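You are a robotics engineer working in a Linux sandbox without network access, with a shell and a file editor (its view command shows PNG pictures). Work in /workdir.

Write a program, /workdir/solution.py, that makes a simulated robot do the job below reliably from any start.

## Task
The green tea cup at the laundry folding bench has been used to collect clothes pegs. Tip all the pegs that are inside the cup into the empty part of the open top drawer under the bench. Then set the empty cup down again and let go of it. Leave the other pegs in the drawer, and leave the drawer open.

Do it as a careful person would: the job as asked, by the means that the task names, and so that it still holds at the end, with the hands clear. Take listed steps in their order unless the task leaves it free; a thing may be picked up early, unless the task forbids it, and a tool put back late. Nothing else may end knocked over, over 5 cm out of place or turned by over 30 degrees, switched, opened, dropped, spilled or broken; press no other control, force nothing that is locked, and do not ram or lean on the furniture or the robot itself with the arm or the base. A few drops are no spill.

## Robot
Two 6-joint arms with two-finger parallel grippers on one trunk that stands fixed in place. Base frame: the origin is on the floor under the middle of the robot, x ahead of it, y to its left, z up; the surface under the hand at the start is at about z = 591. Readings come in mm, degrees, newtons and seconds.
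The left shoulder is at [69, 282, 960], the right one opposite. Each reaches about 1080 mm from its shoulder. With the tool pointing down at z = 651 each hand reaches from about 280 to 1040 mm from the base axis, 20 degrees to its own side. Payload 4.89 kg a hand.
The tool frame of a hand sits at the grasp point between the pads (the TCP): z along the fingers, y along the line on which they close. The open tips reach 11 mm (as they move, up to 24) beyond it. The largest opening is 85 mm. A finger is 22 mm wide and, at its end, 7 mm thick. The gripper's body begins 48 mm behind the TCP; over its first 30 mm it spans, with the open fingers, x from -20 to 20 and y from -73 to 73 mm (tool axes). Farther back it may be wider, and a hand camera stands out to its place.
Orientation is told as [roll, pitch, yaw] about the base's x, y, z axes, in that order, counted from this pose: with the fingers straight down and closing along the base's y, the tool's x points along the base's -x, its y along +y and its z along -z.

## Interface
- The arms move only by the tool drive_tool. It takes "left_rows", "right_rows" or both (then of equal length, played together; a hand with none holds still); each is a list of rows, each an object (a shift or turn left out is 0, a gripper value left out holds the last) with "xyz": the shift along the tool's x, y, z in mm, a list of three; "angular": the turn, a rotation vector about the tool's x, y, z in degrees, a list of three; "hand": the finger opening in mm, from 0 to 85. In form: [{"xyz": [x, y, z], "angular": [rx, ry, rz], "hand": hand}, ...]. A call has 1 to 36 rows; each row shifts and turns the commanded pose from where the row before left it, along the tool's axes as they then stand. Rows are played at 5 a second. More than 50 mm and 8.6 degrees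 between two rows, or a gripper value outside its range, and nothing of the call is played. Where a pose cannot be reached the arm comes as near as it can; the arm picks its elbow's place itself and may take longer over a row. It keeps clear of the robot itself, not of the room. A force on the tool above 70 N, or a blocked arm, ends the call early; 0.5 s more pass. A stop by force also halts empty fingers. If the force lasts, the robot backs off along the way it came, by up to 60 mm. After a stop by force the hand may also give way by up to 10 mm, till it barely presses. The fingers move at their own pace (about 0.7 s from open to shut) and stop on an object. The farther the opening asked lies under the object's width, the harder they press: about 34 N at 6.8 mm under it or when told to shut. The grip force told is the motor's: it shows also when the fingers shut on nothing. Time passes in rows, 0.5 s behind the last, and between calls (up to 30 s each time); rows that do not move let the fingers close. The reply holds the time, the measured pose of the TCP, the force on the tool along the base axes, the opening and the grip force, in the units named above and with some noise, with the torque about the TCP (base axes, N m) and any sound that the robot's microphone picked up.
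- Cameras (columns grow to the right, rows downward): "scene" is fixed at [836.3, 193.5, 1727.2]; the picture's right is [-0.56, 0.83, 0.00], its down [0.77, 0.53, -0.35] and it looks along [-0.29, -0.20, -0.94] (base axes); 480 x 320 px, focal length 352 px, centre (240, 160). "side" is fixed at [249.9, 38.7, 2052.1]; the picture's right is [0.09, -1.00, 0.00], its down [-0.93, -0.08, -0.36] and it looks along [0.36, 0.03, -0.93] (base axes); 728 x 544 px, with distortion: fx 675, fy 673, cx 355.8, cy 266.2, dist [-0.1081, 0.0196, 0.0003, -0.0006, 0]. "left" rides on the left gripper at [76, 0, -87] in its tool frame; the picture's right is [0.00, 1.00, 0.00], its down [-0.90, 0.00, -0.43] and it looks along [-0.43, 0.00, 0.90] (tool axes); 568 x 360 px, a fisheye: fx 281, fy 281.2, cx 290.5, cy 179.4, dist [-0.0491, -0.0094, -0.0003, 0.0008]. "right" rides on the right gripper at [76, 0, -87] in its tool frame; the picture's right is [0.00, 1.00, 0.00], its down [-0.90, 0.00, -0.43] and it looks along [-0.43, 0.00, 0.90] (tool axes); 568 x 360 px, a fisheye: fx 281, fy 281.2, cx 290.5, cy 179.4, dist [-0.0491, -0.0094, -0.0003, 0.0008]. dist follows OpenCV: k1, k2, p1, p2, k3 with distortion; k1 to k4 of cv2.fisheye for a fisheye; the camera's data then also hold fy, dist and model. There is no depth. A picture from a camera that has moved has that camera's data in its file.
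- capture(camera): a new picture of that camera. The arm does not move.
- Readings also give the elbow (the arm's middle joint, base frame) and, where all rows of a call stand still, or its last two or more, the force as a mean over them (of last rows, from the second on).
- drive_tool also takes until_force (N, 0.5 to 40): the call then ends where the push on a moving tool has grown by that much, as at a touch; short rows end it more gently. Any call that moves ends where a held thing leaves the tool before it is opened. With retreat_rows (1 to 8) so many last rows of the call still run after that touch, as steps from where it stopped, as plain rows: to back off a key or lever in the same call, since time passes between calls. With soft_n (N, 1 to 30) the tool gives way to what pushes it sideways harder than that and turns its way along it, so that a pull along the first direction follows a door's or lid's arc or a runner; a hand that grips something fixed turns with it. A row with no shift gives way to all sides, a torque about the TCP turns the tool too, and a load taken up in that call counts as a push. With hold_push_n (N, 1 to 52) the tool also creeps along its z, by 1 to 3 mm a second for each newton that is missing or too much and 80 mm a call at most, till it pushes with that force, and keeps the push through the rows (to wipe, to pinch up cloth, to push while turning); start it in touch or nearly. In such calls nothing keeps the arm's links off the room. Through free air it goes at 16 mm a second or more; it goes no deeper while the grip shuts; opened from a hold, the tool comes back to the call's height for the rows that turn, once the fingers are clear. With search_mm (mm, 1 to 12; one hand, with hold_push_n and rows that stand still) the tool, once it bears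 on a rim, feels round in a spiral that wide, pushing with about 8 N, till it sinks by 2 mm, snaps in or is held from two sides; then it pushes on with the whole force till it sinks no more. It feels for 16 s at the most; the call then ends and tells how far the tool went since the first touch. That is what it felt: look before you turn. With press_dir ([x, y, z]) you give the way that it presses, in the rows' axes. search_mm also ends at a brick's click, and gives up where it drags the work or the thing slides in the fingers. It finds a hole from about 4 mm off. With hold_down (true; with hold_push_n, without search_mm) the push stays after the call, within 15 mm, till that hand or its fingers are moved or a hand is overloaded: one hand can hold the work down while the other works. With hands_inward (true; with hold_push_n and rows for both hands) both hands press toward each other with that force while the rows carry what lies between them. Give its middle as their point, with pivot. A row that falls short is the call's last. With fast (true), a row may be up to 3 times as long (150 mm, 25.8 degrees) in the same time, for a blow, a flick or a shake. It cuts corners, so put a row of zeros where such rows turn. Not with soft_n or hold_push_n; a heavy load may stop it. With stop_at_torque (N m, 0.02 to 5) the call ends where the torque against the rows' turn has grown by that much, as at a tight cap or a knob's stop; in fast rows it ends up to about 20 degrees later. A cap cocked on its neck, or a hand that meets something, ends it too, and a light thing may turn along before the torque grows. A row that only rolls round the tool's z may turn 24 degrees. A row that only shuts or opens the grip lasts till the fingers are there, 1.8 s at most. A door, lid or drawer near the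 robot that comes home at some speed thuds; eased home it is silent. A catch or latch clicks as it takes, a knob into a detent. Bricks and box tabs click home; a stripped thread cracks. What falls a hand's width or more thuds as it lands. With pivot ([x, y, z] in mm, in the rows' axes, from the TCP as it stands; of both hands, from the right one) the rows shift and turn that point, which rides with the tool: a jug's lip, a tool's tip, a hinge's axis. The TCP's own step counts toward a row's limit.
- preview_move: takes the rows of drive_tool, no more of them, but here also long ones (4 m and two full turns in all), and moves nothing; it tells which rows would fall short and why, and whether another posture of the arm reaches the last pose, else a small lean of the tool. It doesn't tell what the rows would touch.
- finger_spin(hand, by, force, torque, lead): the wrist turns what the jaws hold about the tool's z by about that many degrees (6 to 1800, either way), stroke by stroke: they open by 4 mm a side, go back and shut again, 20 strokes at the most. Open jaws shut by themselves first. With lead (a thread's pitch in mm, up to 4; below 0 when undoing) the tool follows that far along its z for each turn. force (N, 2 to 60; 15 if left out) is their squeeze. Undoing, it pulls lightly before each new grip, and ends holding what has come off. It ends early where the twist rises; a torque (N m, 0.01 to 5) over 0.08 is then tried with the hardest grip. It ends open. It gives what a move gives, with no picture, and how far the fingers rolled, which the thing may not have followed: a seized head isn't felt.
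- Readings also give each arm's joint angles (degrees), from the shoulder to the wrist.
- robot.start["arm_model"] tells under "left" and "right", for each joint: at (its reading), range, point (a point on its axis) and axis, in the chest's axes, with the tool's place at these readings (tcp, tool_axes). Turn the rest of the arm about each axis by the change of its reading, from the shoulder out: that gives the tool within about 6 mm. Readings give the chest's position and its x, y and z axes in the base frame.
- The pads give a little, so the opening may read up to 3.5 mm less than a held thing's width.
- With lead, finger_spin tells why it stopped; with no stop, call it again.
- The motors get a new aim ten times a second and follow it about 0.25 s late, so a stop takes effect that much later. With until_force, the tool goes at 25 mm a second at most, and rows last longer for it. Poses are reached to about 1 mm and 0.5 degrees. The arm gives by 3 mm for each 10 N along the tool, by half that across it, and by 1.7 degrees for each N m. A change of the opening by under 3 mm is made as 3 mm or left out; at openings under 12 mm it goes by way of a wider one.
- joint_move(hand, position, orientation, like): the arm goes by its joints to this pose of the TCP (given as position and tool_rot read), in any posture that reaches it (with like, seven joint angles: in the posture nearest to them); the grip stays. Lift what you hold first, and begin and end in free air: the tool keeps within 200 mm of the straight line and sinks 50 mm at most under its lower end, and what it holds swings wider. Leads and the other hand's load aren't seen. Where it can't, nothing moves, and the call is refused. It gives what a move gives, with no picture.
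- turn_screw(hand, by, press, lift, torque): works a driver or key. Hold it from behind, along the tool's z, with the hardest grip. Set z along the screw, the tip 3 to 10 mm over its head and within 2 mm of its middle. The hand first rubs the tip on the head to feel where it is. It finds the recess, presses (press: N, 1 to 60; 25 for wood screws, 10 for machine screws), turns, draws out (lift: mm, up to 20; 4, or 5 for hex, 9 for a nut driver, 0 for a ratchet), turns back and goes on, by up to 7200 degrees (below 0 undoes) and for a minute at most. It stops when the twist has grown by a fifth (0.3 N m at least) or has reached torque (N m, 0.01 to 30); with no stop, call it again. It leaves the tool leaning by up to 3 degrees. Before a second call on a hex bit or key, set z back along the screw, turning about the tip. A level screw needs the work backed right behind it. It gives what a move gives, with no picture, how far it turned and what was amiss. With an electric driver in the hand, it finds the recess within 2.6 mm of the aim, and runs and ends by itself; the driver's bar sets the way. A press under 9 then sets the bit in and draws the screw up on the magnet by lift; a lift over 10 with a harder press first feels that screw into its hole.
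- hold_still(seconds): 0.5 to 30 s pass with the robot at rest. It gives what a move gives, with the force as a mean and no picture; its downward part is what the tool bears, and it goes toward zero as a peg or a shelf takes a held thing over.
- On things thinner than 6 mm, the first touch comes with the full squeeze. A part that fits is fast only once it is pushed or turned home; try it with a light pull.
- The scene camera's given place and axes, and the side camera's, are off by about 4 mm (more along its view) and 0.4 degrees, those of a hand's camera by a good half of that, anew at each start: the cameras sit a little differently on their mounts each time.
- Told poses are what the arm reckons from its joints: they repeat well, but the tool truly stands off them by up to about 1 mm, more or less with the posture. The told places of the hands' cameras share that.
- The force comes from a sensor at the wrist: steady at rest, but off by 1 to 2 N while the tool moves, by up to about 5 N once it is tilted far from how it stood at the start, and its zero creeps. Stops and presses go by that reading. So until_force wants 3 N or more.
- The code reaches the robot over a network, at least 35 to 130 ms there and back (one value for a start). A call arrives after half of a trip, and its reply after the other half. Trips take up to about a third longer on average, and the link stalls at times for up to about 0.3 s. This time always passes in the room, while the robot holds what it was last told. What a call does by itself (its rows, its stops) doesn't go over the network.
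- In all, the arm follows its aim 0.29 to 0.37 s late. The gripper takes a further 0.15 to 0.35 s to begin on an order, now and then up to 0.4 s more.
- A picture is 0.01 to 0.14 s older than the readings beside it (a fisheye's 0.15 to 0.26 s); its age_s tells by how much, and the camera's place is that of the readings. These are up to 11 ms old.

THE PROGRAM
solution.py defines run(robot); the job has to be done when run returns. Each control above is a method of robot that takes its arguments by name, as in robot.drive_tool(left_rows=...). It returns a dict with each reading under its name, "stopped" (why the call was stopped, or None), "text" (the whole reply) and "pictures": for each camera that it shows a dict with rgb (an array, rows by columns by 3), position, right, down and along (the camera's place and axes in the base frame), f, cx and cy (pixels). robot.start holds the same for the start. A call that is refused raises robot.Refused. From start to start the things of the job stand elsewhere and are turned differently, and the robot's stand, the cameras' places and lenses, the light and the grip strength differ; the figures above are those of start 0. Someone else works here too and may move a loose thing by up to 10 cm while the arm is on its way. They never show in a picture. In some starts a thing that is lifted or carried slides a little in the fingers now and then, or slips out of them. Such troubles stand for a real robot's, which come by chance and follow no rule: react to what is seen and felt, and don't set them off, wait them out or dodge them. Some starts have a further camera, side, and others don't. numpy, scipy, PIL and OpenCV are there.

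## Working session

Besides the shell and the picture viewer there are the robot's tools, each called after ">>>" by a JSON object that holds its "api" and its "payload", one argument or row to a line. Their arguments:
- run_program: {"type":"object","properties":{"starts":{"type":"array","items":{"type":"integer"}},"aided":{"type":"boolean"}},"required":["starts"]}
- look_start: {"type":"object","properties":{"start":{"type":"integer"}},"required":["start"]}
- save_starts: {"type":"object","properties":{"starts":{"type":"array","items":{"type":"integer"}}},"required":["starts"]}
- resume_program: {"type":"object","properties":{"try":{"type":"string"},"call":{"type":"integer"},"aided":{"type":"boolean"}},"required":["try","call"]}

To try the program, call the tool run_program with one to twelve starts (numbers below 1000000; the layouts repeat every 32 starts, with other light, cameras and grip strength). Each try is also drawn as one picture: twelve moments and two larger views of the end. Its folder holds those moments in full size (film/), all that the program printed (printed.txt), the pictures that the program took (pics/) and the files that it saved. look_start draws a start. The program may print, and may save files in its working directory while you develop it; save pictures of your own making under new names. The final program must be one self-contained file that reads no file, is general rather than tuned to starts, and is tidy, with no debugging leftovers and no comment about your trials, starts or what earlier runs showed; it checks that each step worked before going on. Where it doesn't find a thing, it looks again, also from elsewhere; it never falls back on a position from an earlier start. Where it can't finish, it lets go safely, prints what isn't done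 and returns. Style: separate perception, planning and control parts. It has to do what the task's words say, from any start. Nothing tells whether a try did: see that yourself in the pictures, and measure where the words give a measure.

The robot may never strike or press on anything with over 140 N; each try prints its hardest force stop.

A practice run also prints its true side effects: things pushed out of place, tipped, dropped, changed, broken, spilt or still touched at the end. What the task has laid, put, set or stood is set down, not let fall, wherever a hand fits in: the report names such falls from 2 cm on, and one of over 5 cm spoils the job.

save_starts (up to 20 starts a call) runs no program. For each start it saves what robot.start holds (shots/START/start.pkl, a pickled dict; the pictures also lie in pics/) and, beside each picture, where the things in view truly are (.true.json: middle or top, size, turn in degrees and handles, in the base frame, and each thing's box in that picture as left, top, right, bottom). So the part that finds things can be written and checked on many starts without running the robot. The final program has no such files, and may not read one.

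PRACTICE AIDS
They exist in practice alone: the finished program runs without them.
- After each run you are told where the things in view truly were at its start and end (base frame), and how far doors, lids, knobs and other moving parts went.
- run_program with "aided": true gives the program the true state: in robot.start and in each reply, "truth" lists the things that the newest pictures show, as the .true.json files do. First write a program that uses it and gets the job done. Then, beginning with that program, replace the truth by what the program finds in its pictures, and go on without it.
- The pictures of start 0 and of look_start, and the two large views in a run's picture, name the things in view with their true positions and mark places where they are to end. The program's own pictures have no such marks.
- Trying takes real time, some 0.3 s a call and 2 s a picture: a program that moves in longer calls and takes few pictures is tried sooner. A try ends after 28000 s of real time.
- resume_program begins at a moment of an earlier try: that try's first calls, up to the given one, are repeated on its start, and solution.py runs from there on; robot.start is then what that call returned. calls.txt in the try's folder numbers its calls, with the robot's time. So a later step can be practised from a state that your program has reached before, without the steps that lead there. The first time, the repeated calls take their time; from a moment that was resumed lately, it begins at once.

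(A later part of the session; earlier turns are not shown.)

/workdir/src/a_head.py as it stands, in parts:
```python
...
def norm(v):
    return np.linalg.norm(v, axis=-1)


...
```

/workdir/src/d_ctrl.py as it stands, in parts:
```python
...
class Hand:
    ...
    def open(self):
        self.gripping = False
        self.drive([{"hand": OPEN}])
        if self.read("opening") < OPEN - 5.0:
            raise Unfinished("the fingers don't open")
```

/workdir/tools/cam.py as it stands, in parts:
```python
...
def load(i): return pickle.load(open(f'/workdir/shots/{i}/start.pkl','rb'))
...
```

View /workdir/runs/010_start28/film.png

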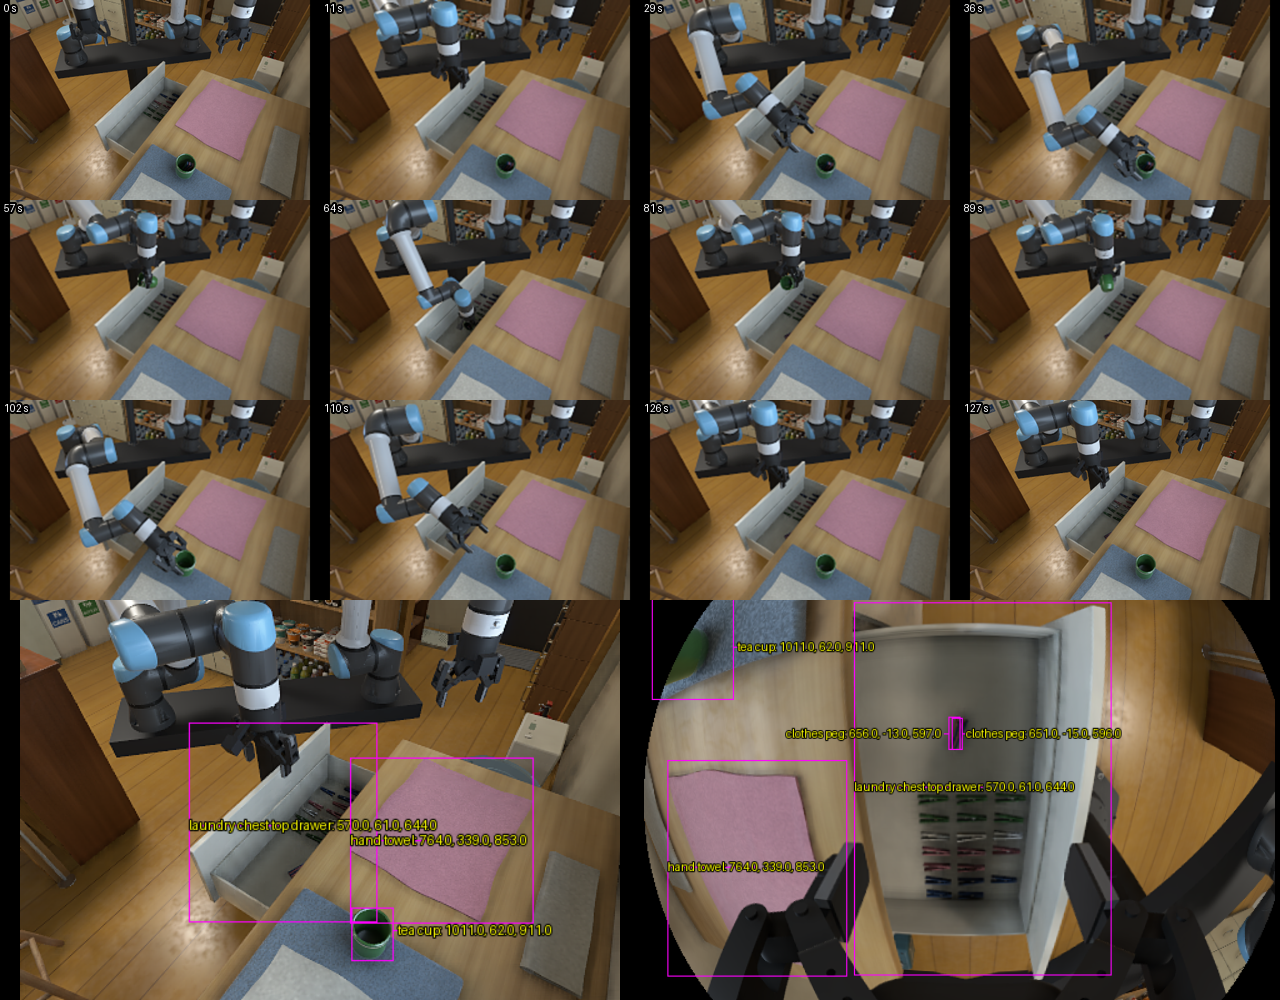

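>>> {"api": "run_program", "payload": {
  "starts": [16,17,18,19,20,21,22,23,24,26,27,29],
  "aided": true
}}

```text
start 16: the program ran to its end; ended at 78 s after 30 calls; force stops 0; side effects: none; picture: runs/011_start16/film.png
truly, at the start (base frame, mm): tea cup middle [945.0, -62.0, 911.0], turned -51.0 degrees; laundry chest top drawer middle [570.0, -10.0, 644.0], slid to 300.0 (shut 0.0, open 420.0); hand towel middle [764.0, 268.0, 853.0], its own corners [[740.0, 526.0, 854.0], [518.0, 322.0, 853.0], [787.0, 22.0, 854.0], [1009.0, 225.0, 854.0]], 100% lying open
truly, at the end (base frame, mm): tea cup middle [950.0, -60.0, 911.0], turned -52.0 degrees; laundry chest top drawer middle [570.0, -10.0, 644.0], slid to 300.0 (shut 0.0, open 420.0); hand towel middle [764.0, 268.0, 853.0], its own corners [[740.0, 526.0, 854.0], [518.0, 322.0, 853.0], [787.0, 22.0, 854.0], [1009.0, 225.0, 854.0]], 100% lying open; clothes peg jaw middle [677.0, -130.0, 605.0], turned to 5.5 degrees (shut 0.0, open 17.0)
truly, parts that move: laundry chest top drawer slides from 0 (shut) to 420 (open) mm: 300 at the start, 300 to 300 on the way, 300 at the end; clothes peg jaw turns from 0 (shut) to 17 (open) degrees: 5.6 at the start, 5.5 to 5.6 on the way, 5.5 at the end; clothes peg jaw turns from 0 (shut) to 17 (open) degrees: 5.7 at the start, 5.7 to 5.7 on the way, 5.7 at the end; clothes peg jaw turns from 0 (shut) to 17 (open) degrees: 5.6 at the start, 5.6 to 5.6 on the way, 5.6 at the end; clothes peg jaw turns from 0 (shut) to 17 (open) degrees: 5.7 at the start, 5.7 to 5.7 on the way, 5.7 at the end; clothes peg jaw turns from 0 (shut) to 17 (open) degrees: 5.6 at the start, 5.6 to 5.6 on the way, 5.6 at the end; clothes peg jaw turns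 from 0 (shut) to 17 (open) degrees: 5.7 at the start, 5.7 to 5.7 on the way, 5.7 at the end; clothes peg jaw turns from 0 (shut) to 17 (open) degrees: 5.6 at the start, 5.6 to 5.6 on the way, 5.6 at the end
Done: the pegs lie in the drawer and the empty cup stands on the bench.
grip 22/45 22/45 22/47 empty 22/45 empty 23/46 78.1

start 17: the program ran to its end; ended at 77 s after 29 calls; force stops 0; side effects: none; picture: runs/011_start17/film.png
truly, at the start (base frame, mm): tea cup middle [597.0, -618.0, 911.0], turned -81.0 degrees; laundry chest top drawer middle [396.0, -310.0, 644.0], slid to 300.0 (shut 0.0, open 420.0); clothes peg middle [588.0, -610.0, 908.0], turned -66.0 degrees; clothes peg middle [586.0, -606.0, 907.0], turned -66.0 degrees; clothes peg jaw middle [590.0, -613.0, 910.0], turned to 5.9 degrees (shut 0.0, open 17.0); clothes peg jaw middle [592.0, -618.0, 911.0], turned to 5.8 degrees (shut 0.0, open 17.0)
truly, at the end (base frame, mm): tea cup middle [596.0, -616.0, 911.0], turned -86.0 degrees; laundry chest top drawer middle [396.0, -310.0, 644.0], slid to 300.0 (shut 0.0, open 420.0); clothes peg middle [410.0, -477.0, 596.0], turned -142.0 degrees; clothes peg middle [414.0, -473.0, 596.0], turned -146.0 degrees
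truly, parts that move: laundry chest top drawer slides from 0 (shut) to 420 (open) mm: 300 at the start, 300 to 300 on the way, 300 at the end; clothes peg jaw turns from 0 (shut) to 17 (open) degrees: 5.9 at the start, 5.9 to 5.9 on the way, 5.9 at the end; clothes peg jaw turns from 0 (shut) to 17 (open) degrees: 5.8 at the start, 5.8 to 5.8 on the way, 5.8 at the end; clothes peg jaw turns from 0 (shut) to 17 (open) degrees: 5.9 at the start, 5.9 to 5.9 on the way, 5.9 at the end; clothes peg jaw turns from 0 (shut) to 17 (open) degrees: 6 at the start, 6 to 6 on the way, 6 at the end; clothes peg jaw turns from 0 (shut) to 17 (open) degrees: 6 at the start, 6 to 6 on the way, 6 at the end; clothes peg jaw turns from 0 (shut) to 17 (open) degrees: 6.2 at the start, 6.2 to 6.2 on the way, 6.2 at the end; clothes peg jaw turns from 0 (shut) to 17 (open) degrees: 5.7 at the start, 5.7 to 5.7 on the way, 5.7 at the end
Done: the pegs lie in the drawer and the empty cup stands on the bench.
grip 18/51 18/52 18/53 empty 17/52 empty 18/51 77.0

start 18: the program ran to its end; ended at 75 s after 29 calls; force stops 0; side effects: none; picture: runs/011_start18/film.png
truly, at the start (base frame, mm): tea cup middle [918.0, -31.0, 911.0], turned -94.0 degrees; laundry chest top drawer middle [535.0, 25.0, 644.0], slid to 300.0 (shut 0.0, open 420.0); clothes peg middle [906.0, -23.0, 908.0], turned -52.0 degrees; hand towel middle [729.0, 303.0, 853.0], its own corners [[705.0, 561.0, 854.0], [483.0, 358.0, 853.0], [751.0, 57.0, 854.0], [974.0, 261.0, 854.0]], 100% lying open
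truly, at the end (base frame, mm): tea cup middle [917.0, -31.0, 911.0], turned -96.0 degrees; laundry chest top drawer middle [535.0, 25.0, 644.0], slid to 300.0 (shut 0.0, open 420.0); clothes peg middle [643.0, -106.0, 593.0], turned -32.0 degrees; hand towel middle [729.0, 303.0, 853.0], its own corners [[705.0, 561.0, 854.0], [483.0, 358.0, 853.0], [751.0, 57.0, 854.0], [974.0, 261.0, 854.0]], 100% lying open; clothes peg jaw middle [643.0, -107.0, 605.0], turned to 5.5 degrees (shut 0.0, open 17.0); clothes peg jaw middle [643.0, -106.0, 602.0], turned to 5.7 degrees (shut 0.0, open 17.0)
truly, parts that move: laundry chest top drawer slides from 0 (shut) to 420 (open) mm: 300 at the start, 300 to 300 on the way, 300 at the end; clothes peg jaw turns from 0 (shut) to 17 (open) degrees: 5.7 at the start, 5.7 to 5.7 on the way, 5.7 at the end; clothes peg jaw turns from 0 (shut) to 17 (open) degrees: 5.6 at the start, 5.6 to 5.6 on the way, 5.6 at the end; clothes peg jaw turns from 0 (shut) to 17 (open) degrees: 5.6 at the start, 5.6 to 5.6 on the way, 5.6 at the end; clothes peg jaw turns from 0 (shut) to 17 (open) degrees: 5.7 at the start, 5.7 to 5.7 on the way, 5.7 at the end; clothes peg jaw turns from 0 (shut) to 17 (open) degrees: 5.6 at the start, 5.6 to 5.6 on the way, 5.6 at the end; clothes peg jaw turns from 0 (shut) to 17 (open) degrees: 5.7 at the start, 5.7 to 5.7 on the way, 5.7 at the end; clothes peg jaw turns from 0 (shut) to 17 (open) degrees: 5.6 at the start, 5.6 to 5.6 on the way, 5.6 at the end
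Done: the pegs lie in the drawer and the empty cup stands on the bench.
grip 22/52 22/52 26/52 empty 33/48 empty 34/38 74.5

start 19: the program ran to its end; ended at 76 s after 29 calls; force stops 0; side effects: none; picture: runs/011_start19/film.png
truly, at the start (base frame, mm): tea cup middle [957.0, -66.0, 911.0], turned -116.0 degrees; laundry chest top drawer middle [605.0, 25.0, 644.0], slid to 300.0 (shut 0.0, open 420.0); clothes peg middle [954.0, -56.0, 909.0], turned -98.0 degrees; clothes peg middle [954.0, -51.0, 907.0], turned -98.0 degrees; hand towel middle [800.0, 303.0, 853.0], its own corners [[776.0, 561.0, 854.0], [553.0, 358.0, 853.0], [822.0, 57.0, 854.0], [1044.0, 261.0, 854.0]], 100% lying open
truly, at the end (base frame, mm): tea cup middle [961.0, -67.0, 911.0], turned -101.0 degrees; laundry chest top drawer middle [605.0, 25.0, 644.0], slid to 300.0 (shut 0.0, open 420.0); clothes peg middle [662.0, -80.0, 596.0], turned 135.0 degrees; clothes peg middle [663.0, -80.0, 593.0], turned 136.0 degrees; hand towel middle [800.0, 303.0, 853.0], its own corners [[776.0, 561.0, 854.0], [553.0, 358.0, 853.0], [822.0, 57.0, 854.0], [1044.0, 261.0, 854.0]], 100% lying open; clothes peg jaw middle [661.0, -79.0, 605.0], turned to 5.4 degrees (shut 0.0, open 17.0)
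truly, parts that move: laundry chest top drawer slides from 0 (shut) to 420 (open) mm: 300 at the start, 300 to 300 on the way, 300 at the end; clothes peg jaw turns from 0 (shut) to 17 (open) degrees: 5.6 at the start, 5.6 to 5.6 on the way, 5.6 at the end; clothes peg jaw turns from 0 (shut) to 17 (open) degrees: 5.7 at the start, 5.7 to 5.7 on the way, 5.7 at the end; clothes peg jaw turns from 0 (shut) to 17 (open) degrees: 5.6 at the start, 5.6 to 5.6 on the way, 5.6 at the end; clothes peg jaw turns from 0 (shut) to 17 (open) degrees: 5.7 at the start, 5.7 to 5.7 on the way, 5.7 at the end; clothes peg jaw turns from 0 (shut) to 17 (open) degrees: 5.6 at the start, 5.6 to 5.6 on the way, 5.6 at the end; clothes peg jaw turns from 0 (shut) to 17 (open) degrees: 5.7 at the start, 5.7 to 5.7 on the way, 5.7 at the end; clothes peg jaw turns from 0 (shut) to 17 (open) degrees: 5.5 at the start, 5.5 to 5.5 on the way, 5.5 at the end
Done: the pegs lie in the drawer and the empty cup stands on the bench.
grip 23/47 22/47 22/48 empty 22/47 empty 24/46 75.8

start 20: the program ran to its end; ended at 74 s after 28 calls; force stops 0; side effects: none; picture: runs/011_start20/film.png
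truly, at the start (base frame, mm): tea cup middle [1006.0, -4.0, 911.0], turned -69.0 degrees; laundry chest top drawer middle [605.0, 25.0, 644.0], slid to 300.0 (shut 0.0, open 420.0); clothes peg middle [1003.0, -13.0, 908.0], turned -20.0 degrees; clothes peg middle [998.0, -10.0, 908.0], turned -22.0 degrees; hand towel middle [800.0, 303.0, 853.0], its own corners [[776.0, 561.0, 854.0], [553.0, 358.0, 853.0], [822.0, 57.0, 854.0], [1044.0, 261.0, 854.0]], 100% lying open
truly, at the end (base frame, mm): tea cup middle [1005.0, -5.0, 911.0], turned -73.0 degrees; laundry chest top drawer middle [605.0, 25.0, 644.0], slid to 300.0 (shut 0.0, open 420.0); clothes peg middle [733.0, -103.0, 596.0], turned -41.0 degrees; clothes peg middle [733.0, -102.0, 593.0], turned -41.0 degrees; hand towel middle [800.0, 303.0, 853.0], its own corners [[776.0, 561.0, 854.0], [553.0, 358.0, 853.0], [822.0, 57.0, 854.0], [1044.0, 261.0, 854.0]], 100% lying open; clothes peg jaw middle [734.0, -103.0, 605.0], turned to 5.5 degrees (shut 0.0, open 17.0); clothes peg jaw middle [733.0, -102.0, 602.0], turned to 5.7 degrees (shut 0.0, open 17.0)
truly, parts that move: laundry chest top drawer slides from 0 (shut) to 420 (open) mm: 300 at the start, 300 to 300 on the way, 300 at the end; clothes peg jaw turns from 0 (shut) to 17 (open) degrees: 5.7 at the start, 5.7 to 5.7 on the way, 5.7 at the end; clothes peg jaw turns from 0 (shut) to 17 (open) degrees: 5.6 at the start, 5.6 to 5.6 on the way, 5.6 at the end; clothes peg jaw turns from 0 (shut) to 17 (open) degrees: 5.7 at the start, 5.7 to 5.7 on the way, 5.7 at the end; clothes peg jaw turns from 0 (shut) to 17 (open) degrees: 5.6 at the start, 5.6 to 5.6 on the way, 5.6 at the end; clothes peg jaw turns from 0 (shut) to 17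 (open) degrees: 5.7 at the start, 5.7 to 5.7 on the way, 5.7 at the end; clothes peg jaw turns from 0 (shut) to 17 (open) degrees: 5.6 at the start, 5.6 to 5.6 on the way, 5.6 at the end; clothes peg jaw turns from 0 (shut) to 17 (open) degrees: 5.7 at the start, 5.7 to 5.7 on the way, 5.7 at the end
Done: the pegs lie in the drawer and the empty cup stands on the bench.
grip 30/52 29/51 29/52 empty 29/49 empty 29/50 73.8

start 21: the program ran to its end; ended at 75 s after 29 calls; force stops 0; side effects: none; picture: runs/011_start21/film.png
truly, at the start (base frame, mm): tea cup middle [891.0, -66.0, 911.0], turned 89.0 degrees; laundry chest top drawer middle [535.0, 25.0, 644.0], slid to 300.0 (shut 0.0, open 420.0); clothes peg middle [902.0, -70.0, 908.0], turned 140.0 degrees; clothes peg middle [906.0, -74.0, 908.0], turned 140.0 degrees; hand towel middle [729.0, 303.0, 853.0], its own corners [[705.0, 561.0, 854.0], [483.0, 358.0, 853.0], [751.0, 57.0, 854.0], [974.0, 261.0, 854.0]], 100% lying open
truly, at the end (base frame, mm): tea cup middle [894.0, -69.0, 911.0], turned 85.0 degrees; laundry chest top drawer middle [535.0, 25.0, 644.0], slid to 300.0 (shut 0.0, open 420.0); clothes peg middle [600.0, -79.0, 596.0], turned 157.0 degrees; clothes peg middle [601.0, -79.0, 593.0], turned 157.0 degrees; hand towel middle [729.0, 303.0, 853.0], its own corners [[705.0, 561.0, 854.0], [483.0, 358.0, 853.0], [751.0, 57.0, 854.0], [974.0, 261.0, 854.0]], 100% lying open; clothes peg jaw middle [600.0, -78.0, 605.0], turned to 5.4 degrees (shut 0.0, open 17.0)
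truly, parts that move: laundry chest top drawer slides from 0 (shut) to 420 (open) mm: 300 at the start, 300 to 300 on the way, 300 at the end; clothes peg jaw turns from 0 (shut) to 17 (open) degrees: 5.6 at the start, 5.6 to 5.6 on the way, 5.6 at the end; clothes peg jaw turns from 0 (shut) to 17 (open) degrees: 5.7 at the start, 5.7 to 5.7 on the way, 5.7 at the end; clothes peg jaw turns from 0 (shut) to 17 (open) degrees: 5.6 at the start, 5.6 to 5.6 on the way, 5.6 at the end; clothes peg jaw turns from 0 (shut) to 17 (open) degrees: 5.7 at the start, 5.7 to 5.7 on the way, 5.7 at the end; clothes peg jaw turns from 0 (shut) to 17 (open) degrees: 5.6 at the start, 5.6 to 5.6 on the way, 5.6 at the end; clothes peg jaw turns from 0 (shut) to 17 (open) degrees: 5.7 at the start, 5.7 to 5.7 on the way, 5.7 at the end; clothes peg jaw turns from 0 (shut) to 17 (open) degrees: 5.5 at the start, 5.5 to 5.5 on the way, 5.5 at the end
Done: the pegs lie in the drawer and the empty cup stands on the bench.
grip 23/48 22/48 23/48 empty 22/48 empty 23/48 74.7

start 22: the program ran to its end; ended at 72 s after 29 calls; force stops 0; side effects: none; picture: runs/011_start22/film.png
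truly, at the start (base frame, mm): tea cup middle [967.0, -54.0, 911.0], turned -11.0 degrees; laundry chest top drawer middle [535.0, -45.0, 644.0], slid to 300.0 (shut 0.0, open 420.0); clothes peg middle [977.0, -56.0, 908.0], turned 71.0 degrees; clothes peg middle [975.0, -61.0, 908.0], turned 71.0 degrees; hand towel middle [729.0, 233.0, 853.0], its own corners [[705.0, 490.0, 854.0], [483.0, 287.0, 853.0], [751.0, -14.0, 854.0], [974.0, 190.0, 854.0]], 100% lying open
truly, at the end (base frame, mm): tea cup middle [969.0, -56.0, 911.0], turned -26.0 degrees; laundry chest top drawer middle [535.0, -45.0, 644.0], slid to 300.0 (shut 0.0, open 420.0); clothes peg middle [604.0, -142.0, 621.0], turned 99.0 degrees; clothes peg middle [605.0, -148.0, 621.0], turned 99.0 degrees; hand towel middle [729.0, 233.0, 853.0], its own corners [[705.0, 490.0, 854.0], [483.0, 287.0, 853.0], [751.0, -14.0, 854.0], [974.0, 190.0, 854.0]], 100% lying open; clothes peg jaw middle [602.0, -133.0, 622.0], turned to 5.8 degrees (shut 0.0, open 17.0); clothes peg jaw middle [603.0, -139.0, 621.0], turned to 6.0 degrees (shut 0.0, open 17.0)
truly, parts that move: laundry chest top drawer slides from 0 (shut) to 420 (open) mm: 300 at the start, 300 to 300 on the way, 300 at the end; clothes peg jaw turns from 0 (shut) to 17 (open) degrees: 5.7 at the start, 5.7 to 5.7 on the way, 5.7 at the end; clothes peg jaw turns from 0 (shut) to 17 (open) degrees: 5.6 at the start, 5.6 to 5.6 on the way, 5.6 at the end; iron heat dial turns from 0 (shut) to 270 (open) degrees: 0 at the start, 0 to 0 on the way, 0 at the end; clothes peg jaw turns from 0 (shut) to 17 (open) degrees: 5.7 at the start, 5.7 to 5.7 on the way, 5.7 at the end; clothes peg jaw turns from 0 (shut) to 17 (open) degrees: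 5.6 at the start, 5.6 to 5.6 on the way, 5.6 at the end; clothes peg jaw turns from 0 (shut) to 17 (open) degrees: 5.7 at the start, 5.7 to 5.7 on the way, 5.7 at the end; clothes peg jaw turns from 0 (shut) to 17 (open) degrees: 5.6 at the start, 5.6 to 5.6 on the way, 5.6 at the end
Done: the pegs lie in the drawer and the empty cup stands on the bench.
grip 22/48 24/49 21/54 empty 24/49 empty 24/48 72.3

start 23: the program ran to its end; ended at 79 s after 29 calls; force stops 0; side effects: none; picture: runs/011_start23/film.png
truly, at the start (base frame, mm): tea cup middle [887.0, -120.0, 911.0], turned 49.0 degrees; laundry chest top drawer middle [535.0, -45.0, 644.0], slid to 300.0 (shut 0.0, open 420.0); clothes peg middle [887.0, -131.0, 908.0], turned 61.0 degrees; clothes peg middle [884.0, -136.0, 907.0], turned 61.0 degrees; hand towel middle [729.0, 233.0, 853.0], its own corners [[705.0, 490.0, 854.0], [483.0, 287.0, 853.0], [751.0, -14.0, 854.0], [974.0, 190.0, 854.0]], 100% lying open
truly, at the end (base frame, mm): tea cup middle [887.0, -118.0, 911.0], turned 57.0 degrees; laundry chest top drawer middle [535.0, -45.0, 644.0], slid to 300.0 (shut 0.0, open 420.0); clothes peg middle [657.0, -136.0, 596.0], turned -45.0 degrees; clothes peg middle [653.0, -133.0, 596.0], turned -47.0 degrees; hand towel middle [729.0, 233.0, 853.0], its own corners [[705.0, 490.0, 854.0], [483.0, 287.0, 853.0], [751.0, -14.0, 854.0], [974.0, 190.0, 854.0]], 100% lying open
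truly, parts that move: laundry chest top drawer slides from 0 (shut) to 420 (open) mm: 300 at the start, 300 to 300 on the way, 300 at the end; clothes peg jaw turns from 0 (shut) to 17 (open) degrees: 5.7 at the start, 5.7 to 5.7 on the way, 5.7 at the end; clothes peg jaw turns from 0 (shut) to 17 (open) degrees: 5.6 at the start, 5.6 to 5.6 on the way, 5.6 at the end; clothes peg jaw turns from 0 (shut) to 17 (open) degrees: 5.5 at the start, 5.5 to 5.5 on the way, 5.5 at the end; clothes peg jaw turns from 0 (shut) to 17 (open) degrees: 5.7 at the start, 5.7 to 5.7 on the way, 5.7 at the end; clothes peg jaw turns from 0 (shut) to 17 (open) degrees: 5.5 at the start, 5.5 to 5.5 on the way, 5.5 at the end; clothes peg jaw turns from 0 (shut) to 17 (open) degrees: 5.8 at the start, 5.8 to 5.8 on the way, 5.8 at the end; clothes peg jaw turns from 0 (shut) to 17 (open) degrees: 5.6 at the start, 5.6 to 5.7 on the way, 5.7 at the end
Done: the pegs lie in the drawer and the empty cup stands on the bench.
grip 22/51 22/50 23/52 empty 23/50 empty 22/51 78.3

start 24: the program ran to its end; ended at 74 s after 29 calls; force stops 0; side effects: none; picture: runs/011_start24/film.png
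truly, at the start (base frame, mm): tea cup middle [981.0, -47.0, 911.0], turned 163.0 degrees; laundry chest top drawer middle [605.0, 25.0, 644.0], slid to 300.0 (shut 0.0, open 420.0); clothes peg middle [983.0, -42.0, 908.0], turned 168.0 degrees; clothes peg middle [989.0, -43.0, 908.0], turned 168.0 degrees; hand towel middle [800.0, 303.0, 853.0], its own corners [[776.0, 561.0, 854.0], [553.0, 358.0, 853.0], [822.0, 57.0, 854.0], [1044.0, 261.0, 854.0]], 100% lying open
truly, at the end (base frame, mm): tea cup middle [982.0, -48.0, 911.0], turned 163.0 degrees; laundry chest top drawer middle [605.0, 25.0, 644.0], slid to 300.0 (shut 0.0, open 420.0); clothes peg middle [701.0, -69.0, 596.0], turned -82.0 degrees; clothes peg middle [700.0, -64.0, 597.0], turned -79.0 degrees; hand towel middle [800.0, 303.0, 853.0], its own corners [[776.0, 561.0, 854.0], [553.0, 358.0, 853.0], [822.0, 57.0, 854.0], [1044.0, 261.0, 854.0]], 100% lying open
truly, parts that move: laundry chest top drawer slides from 0 (shut) to 420 (open) mm: 300 at the start, 300 to 300 on the way, 300 at the end; clothes peg jaw turns from 0 (shut) to 17 (open) degrees: 5.6 at the start, 5.6 to 5.6 on the way, 5.6 at the end; clothes peg jaw turns from 0 (shut) to 17 (open) degrees: 5.7 at the start, 5.7 to 5.7 on the way, 5.7 at the end; clothes peg jaw turns from 0 (shut) to 17 (open) degrees: 5.7 at the start, 5.7 to 5.7 on the way, 5.7 at the end; clothes peg jaw turns from 0 (shut) to 17 (open) degrees: 5.6 at the start, 5.6 to 5.6 on the way, 5.6 at the end; clothes peg jaw turns from 0 (shut) to 17 (open) degrees: 5.7 at the start, 5.7 to 5.7 on the way, 5.7 at the end; clothes peg jaw turns from 0 (shut) to 17 (open) degrees: 5.5 at the start, 5.5 to 5.5 on the way, 5.5 at the end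; clothes peg jaw turns from 0 (shut) to 17 (open) degrees: 5.7 at the start, 5.7 to 5.7 on the way, 5.7 at the end
Done: the pegs lie in the drawer and the empty cup stands on the bench.
grip 23/50 23/50 23/50 empty 23/50 empty 23/50 74.2

start 26: the program ran to its end; ended at 71 s after 28 calls; force stops 0; side effects: none; picture: runs/011_start26/film.png
truly, at the start (base frame, mm): tea cup middle [989.0, -61.0, 911.0], turned 52.0 degrees; laundry chest top drawer middle [535.0, -45.0, 644.0], slid to 300.0 (shut 0.0, open 420.0); clothes peg middle [990.0, -72.0, 909.0], turned 71.0 degrees; hand towel middle [729.0, 233.0, 853.0], its own corners [[705.0, 490.0, 854.0], [483.0, 287.0, 853.0], [751.0, -14.0, 854.0], [974.0, 190.0, 854.0]], 100% lying open
truly, at the end (base frame, mm): tea cup middle [989.0, -62.0, 911.0], turned 50.0 degrees; laundry chest top drawer middle [535.0, -45.0, 644.0], slid to 300.0 (shut 0.0, open 420.0); clothes peg middle [597.0, -181.0, 597.0], turned -100.0 degrees; hand towel middle [729.0, 233.0, 853.0], its own corners [[705.0, 490.0, 854.0], [483.0, 287.0, 853.0], [751.0, -14.0, 854.0], [974.0, 190.0, 854.0]], 100% lying open; clothes peg jaw middle [597.0, -181.0, 606.0], turned to 5.8 degrees (shut 0.0, open 17.0)
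truly, parts that move: laundry chest top drawer slides from 0 (shut) to 420 (open) mm: 300 at the start, 300 to 300 on the way, 300 at the end; clothes peg jaw turns from 0 (shut) to 17 (open) degrees: 5.7 at the start, 5.7 to 5.7 on the way, 5.7 at the end; clothes peg jaw turns from 0 (shut) to 17 (open) degrees: 5.6 at the start, 5.6 to 5.6 on the way, 5.6 at the end; iron heat dial turns from 0 (shut) to 270 (open) degrees: 0 at the start, 0 to 0 on the way, 0 at the end; clothes peg jaw turns from 0 (shut) to 17 (open) degrees: 5.6 at the start, 5.6 to 5.6 on the way, 5.6 at the end; clothes peg jaw turns from 0 (shut) to 17 (open) degrees: 5.7 at the start, 5.7 to 5.7 on the way, 5.7 at the end; clothes peg jaw turns from 0 (shut) to 17 (open) degrees: 5.6 at the start, 5.6 to 5.6 on the way, 5.6 at the end; clothes peg jaw turns from 0 (shut) to 17 (open) degrees: 5.7 at the start, 5.7 to 5.7 on the way, 5.7 at the end
Done: the pegs lie in the drawer and the empty cup stands on the bench.
grip 27/48 27/48 28/50 empty 28/49 empty 28/49 71.1

start 27: the program ran to its end; ended at 77 s after 30 calls; force stops 0; side effects: none; picture: runs/011_start27/film.png
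truly, at the start (base frame, mm): tea cup middle [985.0, -80.0, 911.0], turned -58.0 degrees; laundry chest top drawer middle [570.0, -10.0, 644.0], slid to 300.0 (shut 0.0, open 420.0); clothes peg middle [971.0, -84.0, 908.0], turned -44.0 degrees; hand towel middle [764.0, 268.0, 853.0], its own corners [[740.0, 526.0, 854.0], [518.0, 322.0, 853.0], [787.0, 22.0, 854.0], [1009.0, 225.0, 854.0]], 100% lying open
truly, at the end (base frame, mm): tea cup middle [988.0, -82.0, 911.0], turned -65.0 degrees; laundry chest top drawer middle [570.0, -10.0, 644.0], slid to 300.0 (shut 0.0, open 420.0); clothes peg middle [696.0, -125.0, 593.0], turned -28.0 degrees; hand towel middle [764.0, 268.0, 853.0], its own corners [[740.0, 526.0, 854.0], [518.0, 322.0, 853.0], [787.0, 22.0, 854.0], [1009.0, 225.0, 854.0]], 100% lying open; clothes peg jaw middle [698.0, -126.0, 605.0], turned to 5.3 degrees (shut 0.0, open 17.0); clothes peg jaw middle [696.0, -125.0, 602.0], turned to 5.7 degrees (shut 0.0, open 17.0)
truly, parts that move: laundry chest top drawer slides from 0 (shut) to 420 (open) mm: 300 at the start, 300 to 300 on the way, 300 at the end; clothes peg jaw turns from 0 (shut) to 17 (open) degrees: 5.7 at the start, 5.7 to 5.7 on the way, 5.7 at the end; clothes peg jaw turns from 0 (shut) to 17 (open) degrees: 5.6 at the start, 5.6 to 5.6 on the way, 5.6 at the end; clothes peg jaw turns from 0 (shut) to 17 (open) degrees: 5.7 at the start, 5.7 to 5.7 on the way, 5.7 at the end; clothes peg jaw turns from 0 (shut) to 17 (open) degrees: 5.6 at the start, 5.6 to 5.6 on the way, 5.6 at the end; clothes peg jaw turns from 0 (shut) to 17 (open) degrees: 5.7 at the start, 5.7 to 5.7 on the way, 5.7 at the end; clothes peg jaw turns from 0 (shut) to 17 (open) degrees: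 5.6 at the start, 5.6 to 5.6 on the way, 5.6 at the end; clothes peg jaw turns from 0 (shut) to 17 (open) degrees: 5.7 at the start, 5.7 to 5.7 on the way, 5.7 at the end
Done: the pegs lie in the drawer and the empty cup stands on the bench.
grip 22/48 24/48 28/48 empty 28/47 empty 29/46 76.6

start 29: the program ran to its end; ended at 76 s after 30 calls; force stops 0; side effects: none; picture: runs/011_start29/film.png
truly, at the start (base frame, mm): tea cup middle [1008.0, -48.0, 911.0], turned 176.0 degrees; laundry chest top drawer middle [605.0, 25.0, 644.0], slid to 300.0 (shut 0.0, open 420.0); clothes peg middle [1012.0, -38.0, 908.0], turned -132.0 degrees; clothes peg middle [1016.0, -34.0, 908.0], turned -132.0 degrees; hand towel middle [800.0, 303.0, 853.0], its own corners [[776.0, 561.0, 854.0], [553.0, 358.0, 853.0], [822.0, 57.0, 854.0], [1044.0, 261.0, 854.0]], 100% lying open
truly, at the end (base frame, mm): tea cup middle [1011.0, -49.0, 911.0], turned 176.0 degrees; laundry chest top drawer middle [605.0, 25.0, 644.0], slid to 300.0 (shut 0.0, open 420.0); clothes peg middle [682.0, -92.0, 596.0], turned -98.0 degrees; clothes peg middle [683.0, -86.0, 596.0], turned -94.0 degrees; hand towel middle [800.0, 303.0, 853.0], its own corners [[776.0, 561.0, 854.0], [553.0, 358.0, 853.0], [822.0, 57.0, 854.0], [1044.0, 261.0, 854.0]], 100% lying open
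truly, parts that move: laundry chest top drawer slides from 0 (shut) to 420 (open) mm: 300 at the start, 300 to 300 on the way, 300 at the end; clothes peg jaw turns from 0 (shut) to 17 (open) degrees: 5.6 at the start, 5.6 to 5.6 on the way, 5.6 at the end; clothes peg jaw turns from 0 (shut) to 17 (open) degrees: 5.7 at the start, 5.7 to 5.7 on the way, 5.7 at the end; clothes peg jaw turns from 0 (shut) to 17 (open) degrees: 5.7 at the start, 5.7 to 5.7 on the way, 5.7 at the end; clothes peg jaw turns from 0 (shut) to 17 (open) degrees: 5.6 at the start, 5.6 to 5.6 on the way, 5.6 at the end; clothes peg jaw turns from 0 (shut) to 17 (open) degrees: 5.7 at the start, 5.7 to 5.7 on the way, 5.7 at the end; clothes peg jaw turns from 0 (shut) to 17 (open) degrees: 5.8 at the start, 5.8 to 5.8 on the way, 5.8 at the end; clothes peg jaw turns from 0 (shut) to 17 (open) degrees: 5.9 at the start, 5.9 to 5.9 on the way, 5.9 at the end
Done: the pegs lie in the drawer and the empty cup stands on the bench.
grip 23/49 22/49 22/51 empty 23/49 empty 23/49 75.9
```

```bash
cd /workdir && cat > tools/land.py <<'E'
import sys,glob,pickle,numpy as np
for d in sorted(sum((glob.glob(a) for a in sys.argv[1:]),[])):
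    fs=sorted(glob.glob(d+'/0*.pkl')+glob.glob(d+'/1*.pkl')); 
    s=pickle.load(open(d+'/start.pkl','rb')); dr=[t for t in s['truth'] if 'drawer' in t['name']][0]
    o=np.array(dr['handles'][0]); o[2]=0; a=-np.array(dr['axis']); a/=np.linalg.norm(a); B=np.array([a,np.cross([0,0,1],a),[0,0,1]]).T; o=o+28*a
    t=pickle.load(open(fs[-1],'rb'))['reply']['truth']
    print(d[5:],[tuple(((np.array(x['centre'])-o)@B).round().astype(int).tolist()) for x in t if 'peg' in x['name']][:1],end='; ')
E
python3 tools/land.py 'runs/01[01]_*'
```

```text
010_start14 [(107, -129, 596)]; 010_start28 [(174, -111, 596)]; 010_start5 [(114, -159, 596)]; 010_start9 [(167, -117, 596)]; 011_start16 [(161, -161, 605)]; 011_start17 [(184, -167, 596)]; 011_start18 [(154, -169, 593)]; 011_start19 [(136, -115, 596)]; 011_start20 [(170, -181, 596)]; 011_start21 [(142, -120, 596)]; 011_start22 [(150, -117, 621)]; 011_start23 [(192, -151, 596)]; 011_start24 [(171, -134, 596)]; 011_start26 [(118, -140, 597)]; 011_start27 [(178, -170, 593)]; 011_start29 [(142, -137, 596)]; 
```

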